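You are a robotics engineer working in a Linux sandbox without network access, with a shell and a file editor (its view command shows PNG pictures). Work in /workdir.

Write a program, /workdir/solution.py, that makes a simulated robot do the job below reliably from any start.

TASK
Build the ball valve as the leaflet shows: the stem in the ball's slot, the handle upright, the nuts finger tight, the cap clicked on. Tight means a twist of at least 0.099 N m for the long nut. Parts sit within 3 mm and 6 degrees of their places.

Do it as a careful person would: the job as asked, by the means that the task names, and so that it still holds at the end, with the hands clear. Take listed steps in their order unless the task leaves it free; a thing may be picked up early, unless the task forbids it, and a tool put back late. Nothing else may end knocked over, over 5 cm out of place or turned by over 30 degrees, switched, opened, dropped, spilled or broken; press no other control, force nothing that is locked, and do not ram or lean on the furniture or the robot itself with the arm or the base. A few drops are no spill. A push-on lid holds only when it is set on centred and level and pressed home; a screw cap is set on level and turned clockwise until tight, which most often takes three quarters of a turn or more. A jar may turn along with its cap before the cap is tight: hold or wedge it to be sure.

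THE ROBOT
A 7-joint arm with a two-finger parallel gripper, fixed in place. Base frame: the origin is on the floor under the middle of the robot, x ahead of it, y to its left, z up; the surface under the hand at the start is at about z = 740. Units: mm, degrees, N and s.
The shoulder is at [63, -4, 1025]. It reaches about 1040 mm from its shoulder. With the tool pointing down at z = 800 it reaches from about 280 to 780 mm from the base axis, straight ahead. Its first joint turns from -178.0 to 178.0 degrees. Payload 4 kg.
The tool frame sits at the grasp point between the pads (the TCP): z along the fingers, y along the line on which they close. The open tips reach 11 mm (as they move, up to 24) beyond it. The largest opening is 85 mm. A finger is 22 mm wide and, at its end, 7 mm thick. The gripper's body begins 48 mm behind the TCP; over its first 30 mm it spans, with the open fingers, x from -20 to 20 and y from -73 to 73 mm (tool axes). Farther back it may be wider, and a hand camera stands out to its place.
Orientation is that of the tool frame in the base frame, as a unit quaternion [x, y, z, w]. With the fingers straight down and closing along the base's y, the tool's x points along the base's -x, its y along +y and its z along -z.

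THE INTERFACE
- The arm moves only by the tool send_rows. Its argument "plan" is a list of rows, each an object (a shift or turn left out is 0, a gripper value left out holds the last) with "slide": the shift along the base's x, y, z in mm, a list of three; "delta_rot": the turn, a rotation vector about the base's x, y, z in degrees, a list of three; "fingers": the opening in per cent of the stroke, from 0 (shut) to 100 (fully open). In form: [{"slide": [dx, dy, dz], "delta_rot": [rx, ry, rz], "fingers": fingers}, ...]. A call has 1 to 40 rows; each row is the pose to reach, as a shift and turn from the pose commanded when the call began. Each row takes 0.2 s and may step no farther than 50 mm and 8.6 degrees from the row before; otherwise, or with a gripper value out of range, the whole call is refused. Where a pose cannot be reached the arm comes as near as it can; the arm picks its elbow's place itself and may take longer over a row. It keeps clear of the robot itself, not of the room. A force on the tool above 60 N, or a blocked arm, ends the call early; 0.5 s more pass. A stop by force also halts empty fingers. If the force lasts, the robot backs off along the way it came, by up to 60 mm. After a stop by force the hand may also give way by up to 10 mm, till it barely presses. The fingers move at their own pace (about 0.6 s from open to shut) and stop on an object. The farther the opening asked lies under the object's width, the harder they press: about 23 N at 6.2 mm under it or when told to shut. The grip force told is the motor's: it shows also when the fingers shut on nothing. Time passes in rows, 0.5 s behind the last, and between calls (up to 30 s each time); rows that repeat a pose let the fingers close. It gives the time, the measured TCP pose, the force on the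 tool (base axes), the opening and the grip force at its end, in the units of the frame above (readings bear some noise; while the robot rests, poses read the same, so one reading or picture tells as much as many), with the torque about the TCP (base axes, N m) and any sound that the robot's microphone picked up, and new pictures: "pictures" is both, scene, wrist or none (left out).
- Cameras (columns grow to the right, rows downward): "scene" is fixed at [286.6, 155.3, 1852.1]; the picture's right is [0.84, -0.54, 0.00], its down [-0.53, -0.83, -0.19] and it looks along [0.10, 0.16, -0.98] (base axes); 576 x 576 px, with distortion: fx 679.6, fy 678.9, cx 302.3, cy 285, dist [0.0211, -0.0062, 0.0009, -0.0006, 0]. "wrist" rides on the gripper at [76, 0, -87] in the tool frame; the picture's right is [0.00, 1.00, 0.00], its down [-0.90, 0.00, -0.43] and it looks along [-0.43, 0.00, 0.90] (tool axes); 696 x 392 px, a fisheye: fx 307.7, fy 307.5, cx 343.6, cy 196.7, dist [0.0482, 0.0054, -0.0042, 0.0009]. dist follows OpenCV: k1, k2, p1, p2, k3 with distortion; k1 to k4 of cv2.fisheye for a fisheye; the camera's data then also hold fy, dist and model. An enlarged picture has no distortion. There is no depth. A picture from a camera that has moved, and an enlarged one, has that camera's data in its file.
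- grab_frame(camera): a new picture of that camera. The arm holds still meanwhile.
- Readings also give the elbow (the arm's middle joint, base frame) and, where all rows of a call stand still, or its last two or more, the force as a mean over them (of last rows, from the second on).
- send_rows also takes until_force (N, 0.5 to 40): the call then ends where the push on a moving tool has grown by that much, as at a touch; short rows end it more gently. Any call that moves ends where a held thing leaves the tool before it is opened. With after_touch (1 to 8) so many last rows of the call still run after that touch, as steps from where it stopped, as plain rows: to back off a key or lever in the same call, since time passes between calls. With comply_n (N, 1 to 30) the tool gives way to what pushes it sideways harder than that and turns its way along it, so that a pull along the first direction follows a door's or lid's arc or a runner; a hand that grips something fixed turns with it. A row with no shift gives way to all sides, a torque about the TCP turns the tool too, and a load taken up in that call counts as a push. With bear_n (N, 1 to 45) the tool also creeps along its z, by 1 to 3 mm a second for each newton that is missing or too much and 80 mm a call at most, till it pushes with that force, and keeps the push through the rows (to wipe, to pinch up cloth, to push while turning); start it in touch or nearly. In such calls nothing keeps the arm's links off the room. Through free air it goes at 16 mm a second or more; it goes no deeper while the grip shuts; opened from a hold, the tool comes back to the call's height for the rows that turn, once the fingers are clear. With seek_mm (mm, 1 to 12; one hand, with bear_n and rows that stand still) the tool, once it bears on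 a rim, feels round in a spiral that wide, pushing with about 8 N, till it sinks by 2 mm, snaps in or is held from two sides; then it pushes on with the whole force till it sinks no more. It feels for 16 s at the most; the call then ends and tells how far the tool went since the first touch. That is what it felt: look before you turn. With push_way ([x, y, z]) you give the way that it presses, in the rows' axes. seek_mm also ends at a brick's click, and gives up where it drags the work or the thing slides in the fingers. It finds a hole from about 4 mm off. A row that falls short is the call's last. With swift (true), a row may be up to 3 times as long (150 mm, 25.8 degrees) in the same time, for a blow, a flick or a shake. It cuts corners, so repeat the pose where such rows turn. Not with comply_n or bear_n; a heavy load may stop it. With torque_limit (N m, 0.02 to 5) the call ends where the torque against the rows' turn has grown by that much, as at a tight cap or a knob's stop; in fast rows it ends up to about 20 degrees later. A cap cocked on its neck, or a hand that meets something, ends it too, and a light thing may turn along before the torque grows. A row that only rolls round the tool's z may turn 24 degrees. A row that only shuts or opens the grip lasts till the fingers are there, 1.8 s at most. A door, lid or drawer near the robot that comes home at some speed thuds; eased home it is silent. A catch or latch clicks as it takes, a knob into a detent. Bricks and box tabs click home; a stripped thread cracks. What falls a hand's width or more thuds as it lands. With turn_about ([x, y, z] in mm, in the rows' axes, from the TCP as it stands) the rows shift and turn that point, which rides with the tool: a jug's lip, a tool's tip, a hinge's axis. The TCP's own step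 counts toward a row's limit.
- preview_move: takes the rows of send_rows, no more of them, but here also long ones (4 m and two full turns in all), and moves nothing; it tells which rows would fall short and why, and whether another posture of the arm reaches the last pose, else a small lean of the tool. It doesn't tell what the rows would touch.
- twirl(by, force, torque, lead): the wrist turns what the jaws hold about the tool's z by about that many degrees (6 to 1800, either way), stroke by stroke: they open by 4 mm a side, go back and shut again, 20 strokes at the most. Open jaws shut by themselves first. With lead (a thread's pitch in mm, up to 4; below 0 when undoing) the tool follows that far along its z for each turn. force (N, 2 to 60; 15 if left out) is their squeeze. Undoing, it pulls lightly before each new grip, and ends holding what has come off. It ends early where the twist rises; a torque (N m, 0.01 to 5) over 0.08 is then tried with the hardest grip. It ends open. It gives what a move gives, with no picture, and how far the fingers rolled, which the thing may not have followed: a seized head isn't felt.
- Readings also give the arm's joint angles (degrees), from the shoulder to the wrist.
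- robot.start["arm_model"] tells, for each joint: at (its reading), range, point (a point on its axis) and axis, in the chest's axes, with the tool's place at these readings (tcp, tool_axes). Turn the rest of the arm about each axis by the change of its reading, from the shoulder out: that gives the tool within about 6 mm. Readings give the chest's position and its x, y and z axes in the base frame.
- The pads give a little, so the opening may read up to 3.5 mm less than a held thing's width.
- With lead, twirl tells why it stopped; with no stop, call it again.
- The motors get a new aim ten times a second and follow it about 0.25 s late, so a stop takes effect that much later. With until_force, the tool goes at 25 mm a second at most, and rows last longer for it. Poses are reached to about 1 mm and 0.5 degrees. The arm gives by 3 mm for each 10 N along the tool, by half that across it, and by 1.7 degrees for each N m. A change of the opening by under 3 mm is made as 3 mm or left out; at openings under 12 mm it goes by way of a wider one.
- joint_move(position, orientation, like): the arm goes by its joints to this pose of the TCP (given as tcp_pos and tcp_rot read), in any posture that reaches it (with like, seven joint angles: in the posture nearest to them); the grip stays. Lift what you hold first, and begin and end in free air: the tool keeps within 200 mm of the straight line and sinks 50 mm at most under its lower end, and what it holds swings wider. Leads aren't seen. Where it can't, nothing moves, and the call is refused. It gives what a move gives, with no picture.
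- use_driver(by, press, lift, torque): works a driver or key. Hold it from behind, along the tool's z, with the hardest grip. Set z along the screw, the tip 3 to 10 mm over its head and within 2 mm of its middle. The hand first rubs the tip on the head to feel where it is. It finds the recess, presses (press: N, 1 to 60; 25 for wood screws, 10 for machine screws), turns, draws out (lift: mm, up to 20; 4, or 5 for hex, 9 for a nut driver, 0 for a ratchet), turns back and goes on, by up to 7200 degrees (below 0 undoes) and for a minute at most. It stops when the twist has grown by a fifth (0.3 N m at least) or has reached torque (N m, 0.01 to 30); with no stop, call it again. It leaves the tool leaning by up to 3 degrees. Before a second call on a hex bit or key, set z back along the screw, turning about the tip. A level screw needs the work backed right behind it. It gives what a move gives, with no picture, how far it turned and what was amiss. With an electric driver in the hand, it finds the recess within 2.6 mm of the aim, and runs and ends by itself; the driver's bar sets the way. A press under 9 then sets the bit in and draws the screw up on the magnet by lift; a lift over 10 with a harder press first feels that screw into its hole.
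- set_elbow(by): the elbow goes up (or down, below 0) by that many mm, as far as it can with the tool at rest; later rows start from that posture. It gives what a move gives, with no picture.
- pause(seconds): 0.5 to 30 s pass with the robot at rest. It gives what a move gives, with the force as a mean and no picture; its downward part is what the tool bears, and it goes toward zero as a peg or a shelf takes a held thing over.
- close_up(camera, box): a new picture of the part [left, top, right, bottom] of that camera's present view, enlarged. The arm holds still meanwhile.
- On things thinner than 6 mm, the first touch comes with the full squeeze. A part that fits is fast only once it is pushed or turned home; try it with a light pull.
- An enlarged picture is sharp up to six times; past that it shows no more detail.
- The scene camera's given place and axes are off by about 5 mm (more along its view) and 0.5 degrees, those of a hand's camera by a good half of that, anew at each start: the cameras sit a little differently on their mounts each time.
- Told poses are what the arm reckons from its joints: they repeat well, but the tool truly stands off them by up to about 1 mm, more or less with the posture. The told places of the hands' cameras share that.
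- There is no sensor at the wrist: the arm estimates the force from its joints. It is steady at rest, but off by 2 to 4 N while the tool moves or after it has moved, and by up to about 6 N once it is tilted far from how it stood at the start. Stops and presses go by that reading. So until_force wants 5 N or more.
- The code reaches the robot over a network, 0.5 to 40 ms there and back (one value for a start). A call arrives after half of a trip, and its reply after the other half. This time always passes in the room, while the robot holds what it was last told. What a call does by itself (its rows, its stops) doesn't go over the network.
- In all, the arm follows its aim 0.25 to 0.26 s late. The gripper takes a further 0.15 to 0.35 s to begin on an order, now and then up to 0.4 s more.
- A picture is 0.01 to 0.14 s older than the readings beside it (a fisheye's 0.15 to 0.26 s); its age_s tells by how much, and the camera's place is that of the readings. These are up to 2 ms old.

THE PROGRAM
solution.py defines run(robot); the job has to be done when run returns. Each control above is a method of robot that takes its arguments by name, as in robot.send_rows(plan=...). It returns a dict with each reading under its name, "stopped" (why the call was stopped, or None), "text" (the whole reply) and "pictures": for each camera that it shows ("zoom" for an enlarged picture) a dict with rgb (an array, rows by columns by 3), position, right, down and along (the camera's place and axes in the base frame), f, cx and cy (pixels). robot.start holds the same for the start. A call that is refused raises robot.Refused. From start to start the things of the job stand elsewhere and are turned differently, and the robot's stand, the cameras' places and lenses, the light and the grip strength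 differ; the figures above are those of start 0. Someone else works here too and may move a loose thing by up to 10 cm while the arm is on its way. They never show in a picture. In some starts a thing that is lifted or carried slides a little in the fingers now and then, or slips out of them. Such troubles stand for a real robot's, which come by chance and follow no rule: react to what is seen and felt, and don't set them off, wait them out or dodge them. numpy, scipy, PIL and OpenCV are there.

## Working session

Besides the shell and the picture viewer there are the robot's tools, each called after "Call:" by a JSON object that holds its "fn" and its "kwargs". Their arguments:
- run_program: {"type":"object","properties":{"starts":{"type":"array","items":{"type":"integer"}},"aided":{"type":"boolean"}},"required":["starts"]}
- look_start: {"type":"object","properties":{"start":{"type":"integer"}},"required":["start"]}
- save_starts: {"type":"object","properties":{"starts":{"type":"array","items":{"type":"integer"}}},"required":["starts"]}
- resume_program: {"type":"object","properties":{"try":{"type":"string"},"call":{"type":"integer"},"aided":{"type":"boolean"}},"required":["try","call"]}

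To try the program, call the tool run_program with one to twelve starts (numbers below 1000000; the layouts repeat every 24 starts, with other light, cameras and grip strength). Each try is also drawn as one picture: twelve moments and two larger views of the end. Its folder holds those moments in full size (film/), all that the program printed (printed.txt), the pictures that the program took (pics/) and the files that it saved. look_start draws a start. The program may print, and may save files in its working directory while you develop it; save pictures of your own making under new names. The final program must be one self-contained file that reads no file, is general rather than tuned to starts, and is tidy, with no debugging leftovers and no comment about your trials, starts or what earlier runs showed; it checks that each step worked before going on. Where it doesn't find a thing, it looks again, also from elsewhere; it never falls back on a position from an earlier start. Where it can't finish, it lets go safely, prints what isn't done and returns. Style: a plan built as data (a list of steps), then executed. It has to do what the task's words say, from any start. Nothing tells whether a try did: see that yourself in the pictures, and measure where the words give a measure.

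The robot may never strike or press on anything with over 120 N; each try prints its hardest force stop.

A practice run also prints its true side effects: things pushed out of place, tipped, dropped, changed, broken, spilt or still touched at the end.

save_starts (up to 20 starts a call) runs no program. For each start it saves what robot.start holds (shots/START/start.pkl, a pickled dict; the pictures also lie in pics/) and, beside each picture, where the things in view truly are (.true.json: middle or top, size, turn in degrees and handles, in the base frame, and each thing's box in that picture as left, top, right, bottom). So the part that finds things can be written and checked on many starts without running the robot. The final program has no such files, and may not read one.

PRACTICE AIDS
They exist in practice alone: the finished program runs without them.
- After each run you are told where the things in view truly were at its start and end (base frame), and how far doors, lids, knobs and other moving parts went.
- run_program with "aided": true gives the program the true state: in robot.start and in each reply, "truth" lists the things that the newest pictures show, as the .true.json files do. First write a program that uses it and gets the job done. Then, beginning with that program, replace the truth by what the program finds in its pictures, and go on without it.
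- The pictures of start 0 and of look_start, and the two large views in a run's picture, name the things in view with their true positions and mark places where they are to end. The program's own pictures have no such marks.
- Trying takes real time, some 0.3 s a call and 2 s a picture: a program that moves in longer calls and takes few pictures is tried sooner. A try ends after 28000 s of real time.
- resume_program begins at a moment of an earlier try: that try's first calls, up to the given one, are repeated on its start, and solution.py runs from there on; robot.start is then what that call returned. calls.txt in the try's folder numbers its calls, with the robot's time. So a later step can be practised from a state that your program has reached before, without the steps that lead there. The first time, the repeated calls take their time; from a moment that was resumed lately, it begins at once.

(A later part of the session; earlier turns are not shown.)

```bash
cd /workdir; cat dev/src/e_world.py dev/src/f_job.py
```

```text
# ---------------------------------------------------------------- what lies where

WORKTOP = (-560, 560, -252, 360)     # the part of the table, in the fixture's frame, where parts are sought and put
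LEVELS = (0.0, 6.0, 9.6, 14.0)       # the table, a tray's floor, the fixture's plate, a tray's ribs


class Thing:
    def __init__(self, kind, pose):
        self.kind, self.pose = kind, pose

    @property
    def place(self):
        return self.pose[:3, 3]

    @property
    def shape(self):
        return self.kind.model, self.pose


class Bench:
    """What is known of the table: the fixture with what is built on it, the furniture and the loose parts."""

    def __init__(self, fixture):
        self.fixture, self.leaflet = fixture, fixture @ shift(0, 130)
        self.loose, self.built = [], []
        self.misses = []        # where a part could not be taken or put down, with the hand's orientation; and the hold

    def screens(self, but=None):
        """The shapes that may hide a part, each with its pose."""
        return [(FIXTURE, self.fixture), (LEAFLET, self.leaflet), *[thing.shape for thing in self.built + self.loose if thing is not but]]

    def trouble(self, place):
        return sum(norm(T[:3, 3] - place) < 20 for T, _ in self.misses)

    def clear(self, model, T, margin, but=None):
        """Whether a shape keeps this far from the sides of everything, and does not sink into any top."""
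        if apply(inv(self.fixture) @ T, model.points)[:, 2].min() < -0.4:
            return False
        shapes, T = self.screens(but) + [(tray, self.fixture) for tray in TRAYS], shift(z=margin + 0.5) @ T
        return not any(touching(model, T, other, pose, margin) for other, pose in shapes)

    def ground(self, point):
        """The point on the table, a tray's floor or the fixture's plate under this one."""
        x, y, _ = apply(inv(self.fixture), point)
        floors = [(FIXTURE, 9.6)] + [(tray, 6.0) for tray in TRAYS]
        return apply(self.fixture, [x, y, max([0] + [z for model, z in floors if model.contains(np.array([[x, y, 3.0]]))[0]])])

    def vacant(self, kind, T, but=None):
        """Whether a part could be there for all that is known."""
        x, y, _ = apply(inv(self.fixture), T[:3, 3])
        points = apply(T, kind.model.core[:300])
        return (WORKTOP[0] < x < WORKTOP[1] and WORKTOP[2] < y < WORKTOP[3] and (abs(x) > 78 or abs(y) > 20)
                and all(model.contains(apply(inv(pose), points)).mean() < 0.06 for model, pose in self.screens(but)))

    def spot(self, kind, areas, rests, count=1, but=None):
        """The best matches for a kind, as (merit, pose); each area is a view, a middle and a half width."""
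        found = [(score, T, view, middle) for view, middle, half in areas for score, T in search(kind, view, middle, half, rests)]
        tried = []
        for _, T, view, middle in sorted(found, key=lambda f: -f[0]):
            sight = view.eye - T[:3, 3]
            T = shift(*sight * (self.ground(T[:3, 3])[2] - middle[2]) / sight[2]) @ T
            screens = self.screens(but)
            fresh = sum(norm(T[:3, 3] - U[:3, 3]) < 10 for _, U in tried) < 2 * len(rests)
            if fresh and self.vacant(kind, T, but) and view.coat(kind, T, screens)[0] > 0.4:
                T, agree = fit(kind.model, T, [view], (3, 3, 2, 1, 1, 8), (4, 2.5, 1.5, 0.9), screens)
                tried.append((merit(kind, T, [view], agree, screens), T))
                if len(tried) >= 2 * count * len(rests) + 2 * len(areas):
                    break
        best = []
        for score, T in sorted(tried, key=lambda f: -f[0]):
            if all(norm(T[:3, 3] - U[:3, 3]) > 10 for _, U in best):
                best.append((score, T))
        return best

    def measure(self, thing, views):
        """Fit a loose part to views from above and from the side: flat or leaning, either way round. Returns the merit."""
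        kind, T, screens = thing.kind, thing.pose, self.screens(thing)
        sight = views[0].eye - thing.place
        starts = [shift(*sight * rise / sight[2]) @ T for rise in (0, 4, 8)]
        if kind.model.radius < 15:
            starts += [placed(turn(*tip) @ T, starts[1][:3, 3]) for tip in ((24, 0), (-24, 0), (0, 24), (0, -24))]
        starts += [T @ other for other in kind.mixups]
        tried = [fit(kind.model, U, views, (3, 3, 3, 8, 8, 8), (3, 1.6, 0.9, 0.5), screens) for U in starts]
        T, agree = max(tried, key=lambda f: f[1])
        thing.pose = T
        for rest in kind.rests:
            axis = kind.upward(T, rest)
            height = apply(inv(self.fixture), T[:3, 3])[2] - rest[2, 3]
            level = min(LEVELS, key=lambda z: abs(z - height))
            if angle_between(axis, UP) < 5:
                U = placed(turn(*unit(np.cross(axis, UP)) * angle_between(axis, UP)) @ T, T[:3, 3])
                U = shift(z=level - height) @ U if abs(level - height) < 1.3 else U
                thing.pose, agree = fit(kind.model, U, views, (1, 1, 0.01, 0.01, 0.01, 3), (0.9, 0.5), screens)
        return merit(kind, thing.pose, views, agree, screens)

    def free_spots(self, near, shoulder):
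        """Places on the bare table for a part to be put on, the handiest first."""
        grid = apply(self.fixture, [(x, y, 0) for x in range(-425, 426, 25) for y in range(-200, 126, 25)])
        shapes = self.screens() + [(tray, self.fixture) for tray in TRAYS]
        clutter = np.concatenate([apply(pose, model.points[::7]) for model, pose in shapes])
        room = cKDTree(clutter[:, :2]).query(grid[:, :2])[0]
        out = norm((grid - shoulder)[:, :2])
        cost = np.maximum(70 - room, 0) / 10 + np.maximum(abs(out - 500) - 90, 0) / 30 + (norm(grid - near) + norm(grid - self.fixture[:3, 3])) / 300
        return [grid[k] for k in np.argsort(cost) if room[k] > 25 and not self.trouble(grid[k])
                and abs(self.ground(grid[k])[2] - grid[k, 2]) < 1][:24:4]

    def perches(self, washer):
        """Places on the ribs of the washers' tray, the handiest first."""
        def cost(spot):
            room = min([norm(spot - thing.place) for thing in self.loose if thing is not washer] + [45])
            return norm(spot - washer.place) - 12 * room

        return sorted(apply(self.fixture, [(x, y, LEVELS[-1]) for x in WASHER_RIBS for y in (55, 65, 75)]), key=cost)


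# ---------------------------------------------------------------- getting about, and finding things

TABLE = 740.0
TILTS = (0, 10, -10, 20, -20, 30, -30, 40, -40, 50, -50)
SURVEY = [(-100, -120), (-300, -120), (-280, 110), (0, 110), (280, 110), (300, -120), (100, -120)]


class Setback(Exception):
    """Something went wrong, and the step starts afresh."""


class Scout:
    """Moves the arm about the bench without touching anything, and finds out what lies where."""

    def __init__(self, robot):
        self.robot, self.arm = robot, Arm(robot)
        self.bench = None
        self.held, self.grip = None, None       # the part in the hand, with its pose in the tool frame; how it was taken
        self.missing = Counter()                # the parts that are not built in yet
        self.mirages = []                       # where a closer look did not bear out a part
        self.surveys = 0
        self.lost = None                        # the part that last left the fingers
        self.balked = None                      # the part that last met something early as it was put down

    def free(self, T, opening, margin, but=None):
        return self.arm.reaches(T) and self.bench.clear(gripper(round(min(opening, STROKE))), T, margin, but)

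    def route(self, goal, opening):
        """Poses that lead up, across and down to the goal, as low as is safe."""
        arm, bench = self.arm, self.bench
        shapes = [(gripper(round(opening)), np.eye(4))] + ([self.held.shape] if self.held else [])

        def raised(T, height):
            low = min(apply(T @ G, model.points)[:, 2].min() for model, G in shapes)
            return arm.within(shift(z=max(TABLE + height - low, 0)) @ T)

        def in_front(T):
            return shift(*bench.fixture[:3, 1] * min(-20 - apply(inv(bench.fixture), T[:3, 3])[1], 0)) @ T

        heights = (28, 60, 95, 135, 160, 200)[int(norm((goal - arm.aim)[:2, 3]) > 120):]
        for height, detour in [*product(heights, (False, True)), (285, False)] if bench else [(285, False)]:
            A, B = raised(arm.aim, height), raised(goal, height)
            C, D = (in_front(A), in_front(B)) if detour else (A, B)
            across = [raised(T, height) for T in [A, *arm.between(A, C), *arm.between(C, D, 38, arm.swing(goal)), *arm.between(D, B)]]
            probes = (U for S, T in zip(across[::-1], across[-2::-1]) for U in [S, *arm.between(S, T, 13)[:-1]])
            if bench and all(bench.clear(model, shift(z=-8) @ T @ G, 10) for T in probes for model, G in shapes):
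                break
        poses = [arm.aim]
        for T in [*across, goal]:
            if not alike(T, poses[-1], 0.05, 0.05):
                poses += arm.between(poses[-1], T, 48) + [T] * (T is across[0] or T is across[-1])
        return poses[1:]

    def travel(self, goal, opening=None):
        arm = self.arm
        for attempt in range(3):
            why = arm.follow(self.route(goal, arm.opening if opening is None else opening) or [goal], opening)
            self.check_hold()
            if why and 'force' in why:
                raise Setback('the hand met something on its way')
            arm.rest_elbow()
            if alike(arm.pose, goal, 3, 2) and arm.state['joint angles'][5] > 0:
                return
            if attempt:
                arm.unwind()
        raise Setback('the arm did not get there')

    def drop_at(self, kind, T):
        """Note that a part has come down somewhere under this pose."""
        self.lost = Thing(kind, placed(T, self.bench.ground(T[:3, 3]) + UP * kind.rests[0][2, 3]))
        self.bench.loose.append(self.lost)

    def check_hold(self):
        if self.held and not self.arm.holds(self.grip.hold):
            thing, self.held = self.held, None
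            self.drop_at(thing.kind, self.arm.pose @ thing.pose)
            raise Setback(f'the {thing.kind.name} slipped out of the fingers')

    def peek(self, point, half, slant, facing=None, but=None):
        """A picture of what lies within `half` mm of the point: `slant` degrees off the vertical, toward `facing` if it can be."""
        arm, near, options = self.arm, max(195, 2.6 * half), []
        for yaw, tilt, back in product(range(0, 360, 30), (-55, -40, -25.5, -10, 0, 10, 20), (0, 60, 140)):
            T = arm.within(arm.viewing(point, near + back, heading(self.bench.fixture[:3, 1]) + yaw, tilt))
            camera = T @ arm.camera
            sight = point - camera[:3, 3]
            askew = 0 if facing is None else abs(wrap(heading(sight) - facing))
            options.append((arm.effort(T) + abs(angle_between(sight, -UP) - slant) / 8 + abs(norm(sight) - near) / 100
                            + angle_between(sight, camera[:3, 2]) / 15 + askew / 12, T))
        marks = point + np.c_[np.r_[ROUND[0][::3] * 0.6, ROUND[0][::6] * 0.2] * half, np.zeros(18)]
        marks = apply(but.pose, but.kind.model.core[:40]) if but else marks
        best = np.inf, None
        for cost, T in sorted(options, key=lambda o: o[0]):
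            if cost < best[0] and self.free(T, STROKE, 15):
                cost += 8 * screened(marks, (T @ arm.camera)[:3, 3], [(gripper(round(STROKE)), T), *self.bench.screens(but)]).mean()
                best = min(best, (cost, T), key=lambda o: o[0])
        if best[1] is None:
            raise Setback('there is no place to look from')
        self.travel(best[1], STROKE)
        return arm.look(point, half)

    def find_fixture(self):
        """The fixture's rough pose, with its y away from the robot; sought in the first pictures, then along an arc."""
        arm = self.arm
        views = [View(picture) for picture in self.robot.start['pictures'].values()]
        for bearing in (None, 0, 50, -50, 100, -100):
            if bearing is not None:
                self.travel(arm.within(arm.viewing(apply(turn(z=bearing), [550, 0, TABLE]), 450, bearing + 180, -25.5)), STROKE)
                views = [View(self.robot.grab_frame(camera=name)['pictures'][name]) for name in ('wrist', 'scene')]
            found = [f for view in views for f in search(BASE, view, np.array([0, 0, TABLE]), 900, BASE.rests)]
            places = [T[:3, 3] for _, T in sorted(found, key=lambda f: -f[0]) if 300 < norm((T[:3, 3] - arm.shoulder)[:2]) < 800]
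            for place in places[:2]:
                self.travel(arm.within(arm.viewing(place, 430, heading(arm.shoulder - place), -25.5)), STROKE)
                view = arm.look(place, 170)
                fits = [fit(FIXTURE, T, [view], (8, 8, 1, 0.1, 0.1, 5), (8, 5, 3, 1.5, 0.9))
                        for _, T in search(BASE, view, place, 110, BASE.rests)[:3]]
                T, agree = max(fits, key=lambda f: f[1], default=(None, 0))
                if agree > 0.4:
                    return T if T[:3, 1] @ (T[:3, 3] - arm.shoulder) > 0 else T @ turn(z=180)
        raise Setback('the fixture was not found')

    def set_up(self):
        """Find the fixture, and learn from it how the hand's camera sits on its mount."""
        arm, self.bench = self.arm, None
        arm.mount, self.surveys = np.eye(4), 0
        fixture = self.find_fixture()
        self.bench, middle, views = Bench(fixture), apply(fixture, [0, 0, 50]), []
        for yaw, tilt in ((0, 0), (90, 0), (180, 0), (180, -25)):
            self.travel(arm.within(arm.viewing(middle, 240, heading(fixture[:3, 1]) + yaw, tilt)), STROKE)
            views.append(arm.look(middle, 85))
        arm.mount, self.bench.fixture, agree = calibrate(views, fixture)
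        if agree < 0.4:
            raise Setback('the pictures of the fixture do not agree')
        self.survey()
        if len(self.bench.loose) < self.missing.total():
            self.survey()

    def survey(self):
        """Look the whole table over for the missing parts, each time from other places."""
        arm, bench, views = self.arm, self.bench, []
        x0, y0, yaw = [(0, 0, 180), (60, 45, 150), (-60, -45, 210), (-60, 45, 180), (60, -45, 180)][self.surveys % 5]
        for x, y in SURVEY:
            point = apply(bench.fixture, [x + x0, y + y0, 0])
            self.travel(arm.within(arm.viewing(point, 420, heading(bench.fixture[:3, 1]) + yaw, -25.5)), STROKE)
            views.append(arm.look(point, 195))
        if not self.surveys:
            bench.leaflet = find_leaflet(views, bench.fixture)
        self.surveys, bench.loose = self.surveys + 1, []
        areas = [(view, np.r_[view.eye[:2], TABLE + 3], 175) for view in views]
        for name, kind in KINDS.items():
            count = self.missing[name]
            found = bench.spot(kind, areas, kind.rests if bench.built else kind.usual, count) if count else []
            found = [(score / (1 + sum(k is kind and norm(T[:3, 3] - place) < 12 for k, place in self.mirages)), T) for score, T in found]
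            bench.loose += [Thing(kind, T) for score, T in sorted(found, key=lambda f: -f[0])[:count] if score > kind.least / 2]

    def locate(self, thing):
        """Measure a part at or near the place where it is believed to be. Returns whether it is there."""
        kind, bench = thing.kind, self.bench
        close = kind.model.radius + 16
        for half in (close, close + 115, close):
            top = self.peek(thing.place, half, 0, but=thing)
            found = bench.spot(kind, [(top, bench.ground(thing.place), half - kind.model.radius + 5)], kind.rests, but=thing)
            if found and found[0][0] > 0.7 * kind.least:
                believed, thing.pose = thing.pose, found[0][1]
                if half > close:
                    continue
                if bench.measure(thing, [top, self.peek(thing.place, close, 38, but=thing)]) > kind.least:
                    return True
                thing.pose = believed
            if half > close:
                break
        self.mirages.append((kind, thing.place))
        bench.loose.remove(thing)
        return False

    def find_slot(self, ball):
        """Turn the ball's pose to where its slot is, which shows only from its own side. Returns whether it was seen."""
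        facing = heading(ball.place - self.arm.shoulder)
        for turned in (0, 90, -90, 180, 45, -135):
            view = self.peek(ball.place, 35, 40, facing + turned, ball)
            ball.pose, contrast = slot_in(view, ball.pose)
            if contrast > 0.5:
                if abs(wrap(heading(ball.place - view.eye) - heading(ball.pose[:3, 1]))) > 35:
                    view = self.peek(ball.place, 35, 40, heading(ball.pose[:3, 1]), ball)
                    ball.pose, contrast = slot_in(view, ball.pose)
                return contrast > 0.5
        return False
```

```bash
cd /workdir; cat dev/src/g_build.py
```

```text
# ---------------------------------------------------------------- handling the parts

# The tool pose that takes a part, the part's pose in the tool frame, the hold, and the opening to come and go with.
Grip = namedtuple('Grip', 'pose carry hold opening')
DOWNWARD, BACKWARD = -UP, np.array([0.0, 1.0, 0.0])
ROOMS = ((10, 2.5), (7, 1.5), (5, 0.6))         # how much wider than a part the fingers open, and how far they keep off all else
NUDGES = ((0, 0), (0, 0), (0.9, 0), (-0.9, 0), (0, 0.9), (0, -0.9), (1.3, 1.3), (-1.3, -1.3), (1.3, -1.3), (-1.3, 1.3))


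def key(T):
    return (T.round(1) + 0.0).tobytes()


class Handler(Scout):
    """Picks parts up, sets them aside and brings them to their places."""

    def grips(self, thing, holds):
        """All ways to pinch the part that are within reach, each with its cost."""
        thin = thing.kind.thin
        for hold, S in product(holds, thing.kind.twins):
            U = thing.pose @ S @ hold.frame
            for side, tilt in product((90, -90), TILTS) if abs(U[2, 0]) < 0.1 else ():
                H = pinching(U[:3, 3], heading(U[:3, 0]) + side, tilt, hold.sink, hold.width)
                carry = inv(H) @ thing.pose @ S
                if self.arm.reaches(H) and (thin or between_pads(apply(carry, thing.kind.model.points[::3]), hold.width)):
                    tried = sum((1 if used is hold else 0.3) * alike(placed(H, thing.place), T, 20, 25) for T, used in self.bench.misses)
                    yield hold.cost + abs(tilt) / (2 if thin and hold.sink < 2 else 20) + self.arm.effort(H) + tried, Grip(H, carry, hold, None)

    def roomy(self, T, width, room, but):
        """Whether the fingers can come to this pose, or leave it, and close on a part."""
        gap, margin = room
        return (self.free(T, width + gap, margin, but) and self.free(T, width, margin, but)
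                and all(self.free(T @ shift(z=-back), width + gap, margin, but) for back in (20, 45)))

    def choose(self, thing, options, placing):
        """Of options (cost, grip, how), the cheapest that has room and for which `placing` finds the part's next pose."""
        taken, put = {}, {}
        options = [(cost + 1.5 * k, room, grip, how) for cost, grip, how in options for k, room in enumerate(ROOMS)]
        for _, room, grip, how in sorted(options, key=lambda o: o[0]):
            taking, putting = (room, key(grip.pose)), (room, key(grip.carry), how)
            if put.get(putting, True) is not None:
                if taking not in taken:
                    fingers = apply(inv(grip.carry), gripper(round(min(grip.hold.width + room[0], STROKE))).points)
                    taken[taking] = not thing.kind.model.contains(fingers, 0.5).any() and self.roomy(grip.pose, grip.hold.width, room, thing)
                if taken[taking]:
                    put[putting] = placing(grip, how, room)
                    if put[putting] is not None:
                        return grip._replace(opening=grip.hold.width + room[0]), put[putting]
        return None

    def plan_fit(self, thing, place):
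        """A grip with which the part can go straight to its place, and its pose there; or None."""
        kind, goal, way = thing.kind, self.bench.fixture @ place.goal, self.bench.fixture[:3, :3] @ place.way
        holds = [hold if place.sink is None else hold._replace(sink=place.sink) for hold in kind.holds if not hold.shaky]

        def leaning(Q, grip):
            """How far the hand leans there; at the front of the valve its camera has to look at it."""
            T = Q @ inv(grip.carry)
            return 180 if T[:3, 0] @ way > 0.3 > abs(way[2]) else angle_between(T[:3, 2], -UP)

        def placing(grip, _, room):
            goals = [goal @ S for S in kind.twins[:kind.fold] if leaning(goal @ S, grip) < leaning(goal, grip) + 3]
            for Q in sorted(goals, key=lambda Q: self.arm.effort(Q @ inv(grip.carry))):
                poses = [shift(*-way * back) @ Q @ inv(grip.carry) for back in np.linspace(place.short, place.stops[0], 4)]
                if all(self.free(T, grip.hold.width + gap, room[1], thing) for gap in (room[0], 0) for T in poses):
                    return Q
            return None

        return self.choose(thing, [(cost + leaning(goal, grip) / 15, grip, None) for cost, grip in self.grips(thing, holds)
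                                   if leaning(goal, grip) < place.lean], placing)

    def plan_aside(self, thing, place, last=False):
        """A grip, and a pose to put the part down in from which it can go on to its place; or None. The `last` such move
        has to turn it the right side up. A washer goes on a rib, where the fingers can reach under it."""
        kind, here, options, prospects = thing.kind, thing.pose, [], {}
        spots = self.bench.perches(thing) if kind.model is WASHER else self.bench.free_spots(thing.place, self.arm.shoulder)
        tops = [(0 if angle_between(kind.upward(place.goal, rest), UP) < 5 else 7, S[:3, :3] @ rest[2, :3])
                for rest in kind.rests for S in kind.twins[::max(kind.fold // 2, 1)]] + [(9, None)]
        for (cost, grip), (loss, top) in product(self.grips(thing, kind.holds), tops):
            up = grip.pose[2, :3] if top is None else grip.carry[:3, :3] @ top
            tilt = tilt_for(up)
            if abs(up[1]) < 0.12 and abs(tilt) < 56 and not (last and loss):
                options.append((cost + loss + abs(tilt) / 30 + (tilt > 30), grip, tilt))

        def leads_on(Q):
            there = key(kind.nearest(Q, here))
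            if there not in prospects and len(prospects) < 40:
                thing.pose = Q
                prospects[there] = self.plan_fit(thing, place) or (place.askew(Q) > 45 and self.plan_aside(thing, place, True))
                thing.pose = here
            return prospects.get(there, True)

        return self.choose(thing, options, lambda grip, tilt, room: next(
            (Q for Q in self.spare_poses(thing, grip, tilt, room, spots) if last or leads_on(Q)), None))

    def spare_poses(self, thing, grip, tilt, room, spots, fall=0.0):
        """Poses `fall` mm over the spots in which the tilted hand can leave the part."""
        model = thing.kind.model
        for spot in spots:
            poses = [hand(yaw, tilt) @ grip.carry for yaw in range(0, 360, 30)]
            poses = [placed(Q, spot - UP * (apply(Q, model.points)[:, 2].min() - Q[2, 3] - fall)) for Q in poses]
            for Q in sorted(poses, key=lambda Q: self.arm.effort(Q @ inv(grip.carry)))[:7]:
                if self.roomy(Q @ inv(grip.carry), grip.hold.width, room, thing) and self.bench.clear(model, Q, 5, thing):
                    yield Q

    def plan_shove(self, thing):
        """Where the shut fingers start and how they move to push the part to where it can be gripped; or None."""
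        kind, bench, here = thing.kind, self.bench, thing.pose
        ground, behind = bench.ground(thing.place), kind.model.radius + 14
        for far, bearing in product((25, 60, 120), np.roll(range(0, 360, 30), bench.trouble(thing.place))):
            side, way = (apply(turn(z=heading(bench.fixture[:3, 0]) + bearing), v) for v in ([0, 1, 0], [1, 0, 0]))
            ends = [shift(*way * far * share) @ here for share in (0.3, 0.6, 1)]
            if not all(bench.clear(kind.model, shift(z=1) @ T, 0.5, thing) and bench.vacant(kind, T, thing) for T in ends):
                continue
            thing.pose = ends[-1]
            gained = any(self.roomy(grip.pose, grip.hold.width, ROOMS[0], thing) for _, grip in self.grips(thing, kind.holds))
            thing.pose, stroke = here, way * (far + 12)
            for tilt, yaw, aside in product(TILTS[:7], range(0, 360, 90), (0, 5, -5)) if gained else ():
                T = pinching(ground + UP * 5 - way * behind + side * aside, heading(way) + yaw, tilt, 4, 0)
                if all(self.free(shift(*step) @ T, 0, 1, thing) for step in (UP * 40, 0 * UP, stroke / 3, stroke * 2 / 3, stroke)):
                    return T, stroke
        return None

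    def shove(self, thing):
        plan, arm = self.plan_shove(thing), self.arm
        self.bench.misses += [(shift(*thing.place), None)] * 2
        if plan:
            T, stroke = plan
            self.travel(shift(z=40) @ T, 0)
            if arm.touch(T, 8, 5) < 3:
                arm.go(shift(z=-2.5 * thing.kind.thin) @ T)
                arm.move(stroke, step=4, until_force=15)
                thing.pose = shift(*(arm.pose - T)[:2, 3] - 12 * unit(stroke)[:2]) @ thing.pose
                arm.move(-3 * unit(stroke))
            arm.move(UP * 40, step=15)

    def pick(self, thing, grip, away=UP * 25):
        """Take the part, after a last look from just over it."""
        arm, bench, kind, hold, screens = self.arm, self.bench, thing.kind, grip.hold, self.bench.screens(thing)
        self.travel(grip.pose @ shift(z=-45), grip.opening)
        view = arm.look(thing.place, kind.model.radius + 14)
        T, agree = fit(kind.model, thing.pose, [view], (2, 2, 0.005, 0.005, 0.005, 0.05), (3, 1.6, 0.9, 0.5), screens)
        if merit(kind, T, [view], agree, screens) < 0.6 * kind.least or not alike(T, thing.pose, 4, 8):
            raise Setback(f'the {kind.name} has been moved')
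        pose, thing.pose = T @ inv(thing.pose) @ grip.pose, T
        bench.misses.append((placed(pose, thing.place), hold))
        arm.go(pose @ shift(z=-45))
        if arm.touch(shift(z=2) @ pose, 9, 5) > 2:
            arm.go(pose @ shift(z=-45))
            raise Setback(f'the fingers met something beside the {kind.name}')
        arm.go(shift(z=-hold.dip) @ pose, hold.width + 5, step=3)
        arm.nip(hold.width) if hold.shaky else arm.pinch(hold.width, kind.thin)
        carry = inv(arm.pose) @ pose @ grip.carry
        carry[1, 3] = grip.carry[1, 3]
        if arm.holds(hold):
            arm.go(shift(*unit(away) * 4) @ pose, step=4)
        if not arm.holds(hold):
            arm.go(shift(z=1) @ pose, max(grip.opening, arm.opening + 5))
            arm.go(pose @ shift(z=-45))
            raise Setback(f'the fingers did not get hold of the {kind.name}')
        bench.misses.pop()
        bench.loose.remove(thing)
        self.held, self.grip = Thing(kind, carry), grip
        arm.go(shift(*away) @ pose, step=13)
        self.check_hold()

    def take(self, thing, grip, pose):
        """Pick a part up that is to go to this pose, and return the pose; a hexagon held by its corners may roll onto its flats."""
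        self.pick(thing, grip)
        rolled = turn(z=30 if thing.kind.fold == 6 and self.arm.opening < grip.hold.width - 1.5 else 0)
        self.held.pose, self.grip = self.held.pose @ rolled, grip._replace(carry=grip.carry @ rolled)
        return pose @ rolled

    def let_go(self):
        """Open, and draw the fingers back. Returns the part, where it was let go."""
        arm, thing = self.arm, Thing(self.held.kind, self.arm.pose @ self.held.pose)
        self.held = None
        arm.grip(self.grip.opening)
        arm.go(arm.aim @ shift(z=-45), step=15)
        return thing

    def put_down(self, pose):
        tool = pose @ inv(self.held.pose)
        self.travel(shift(z=25) @ tool)
        if self.arm.touch(shift(z=-1.5) @ tool, 6, 3) > 7 and self.balked is not self.held:
            self.balked = self.held
            self.bench.misses.append((shift(*self.bench.ground(pose[:3, 3])), None))
            raise Setback(f'something lies where the {self.held.kind.name} was to be put down')
        self.bench.loose.append(self.let_go())

    def line_up(self, place, goal):
        """From one picture of both, correct where the held part is and where it is to go. Returns the latter."""
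        arm, bench, kind = self.arm, self.bench, self.held.kind
        T = arm.pose @ self.held.pose
        view = arm.look(T[:3, 3], max(kind.model.radius + 16, 50))
        firm, slid = (fit(kind.model, T, [view], spread, reaches, bench.screens(), arm.pose) for spread, reaches in (
            ((1, 0.3, 0.02, 0.05, 0.05, 0.05), (2, 1, 0.5)), ((4, 1, 4, 1, 8, 1), (7, 4, 2, 1, 0.5))))
        T, agree = slid if slid[1] > firm[1] + 0.1 else firm
        if agree < 0.5 * kind.least:
            raise Setback(f'the {kind.name} does not sit in the fingers as it should')
        self.held.pose = inv(arm.pose) @ T
        onto = next((thing for thing in bench.built if thing.kind.name == place.onto), Thing(BASE, bench.fixture))
        screens = [shape for shape in bench.screens() if shape[0] is not onto.kind.model] + [(kind.model, T)]
        seen, agree = fit(onto.kind.model, onto.pose, [view], (1, 1, 0.02, 0.005, 0.005, 0.2), (1.6, 0.9, 0.5), screens)
        return seen @ inv(onto.pose) @ goal if agree > 0.2 and alike(seen, onto.pose, 2.5, 3) else goal

    def insert(self, place, goal):
        """Bring the held part to its place, and keep hold of it."""
        arm, axes = self.arm, self.bench.fixture[:3, :3]
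        way = axes @ place.way
        sideways = np.array([axes[:, 0], np.cross(way, axes[:, 0])])

        def at(pose, back):
            return shift(*-way * back) @ pose @ inv(self.held.pose)

        def left(pose):
            return (pose - arm.pose @ self.held.pose)[:3, 3] @ way

        def sight():
            seen = self.line_up(place, goal)
            T = at(seen, place.short)
            if not alike(self.held.pose, self.grip.carry, 3, 4) and (
                    angle_between(T[:3, 2], -UP) > place.lean + 4 or not self.free(T, self.grip.hold.width, -0.5)):
                raise Setback(f'the {self.held.kind.name} has slid in the fingers')
            return seen

        self.travel(at(goal, place.stops[0]))
        entry = arm.aim
        try:
            for before, stop in zip(place.stops, place.stops[1:]):
                seen = sight()
                arm.go(at(seen, before))
                arm.touch(at(seen, stop), 8, 5)
                self.check_hold()
            for nudge in NUDGES:
                seen = shift(*nudge @ sideways) @ sight()
                arm.go(at(seen, place.stops[-1]), step=5)
                depths = np.arange(-place.past, place.short, 0.25)
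                back = next((back for back in depths if self.free(at(seen, back), self.grip.hold.width, 0)), place.short - 1)
                arm.go(at(seen, back), step=2, until_force=8 if place.way is DOWNWARD else 13)
                self.check_hold()
                if left(seen) < place.short:
                    return
                arm.go(at(seen, place.stops[-1]), step=5)
            raise Setback(f'the {self.held.kind.name} does not go in')
        except Setback:
            arm.move(way * min((entry - arm.aim)[:3, 3] @ way, 0), step=8)
            raise
```

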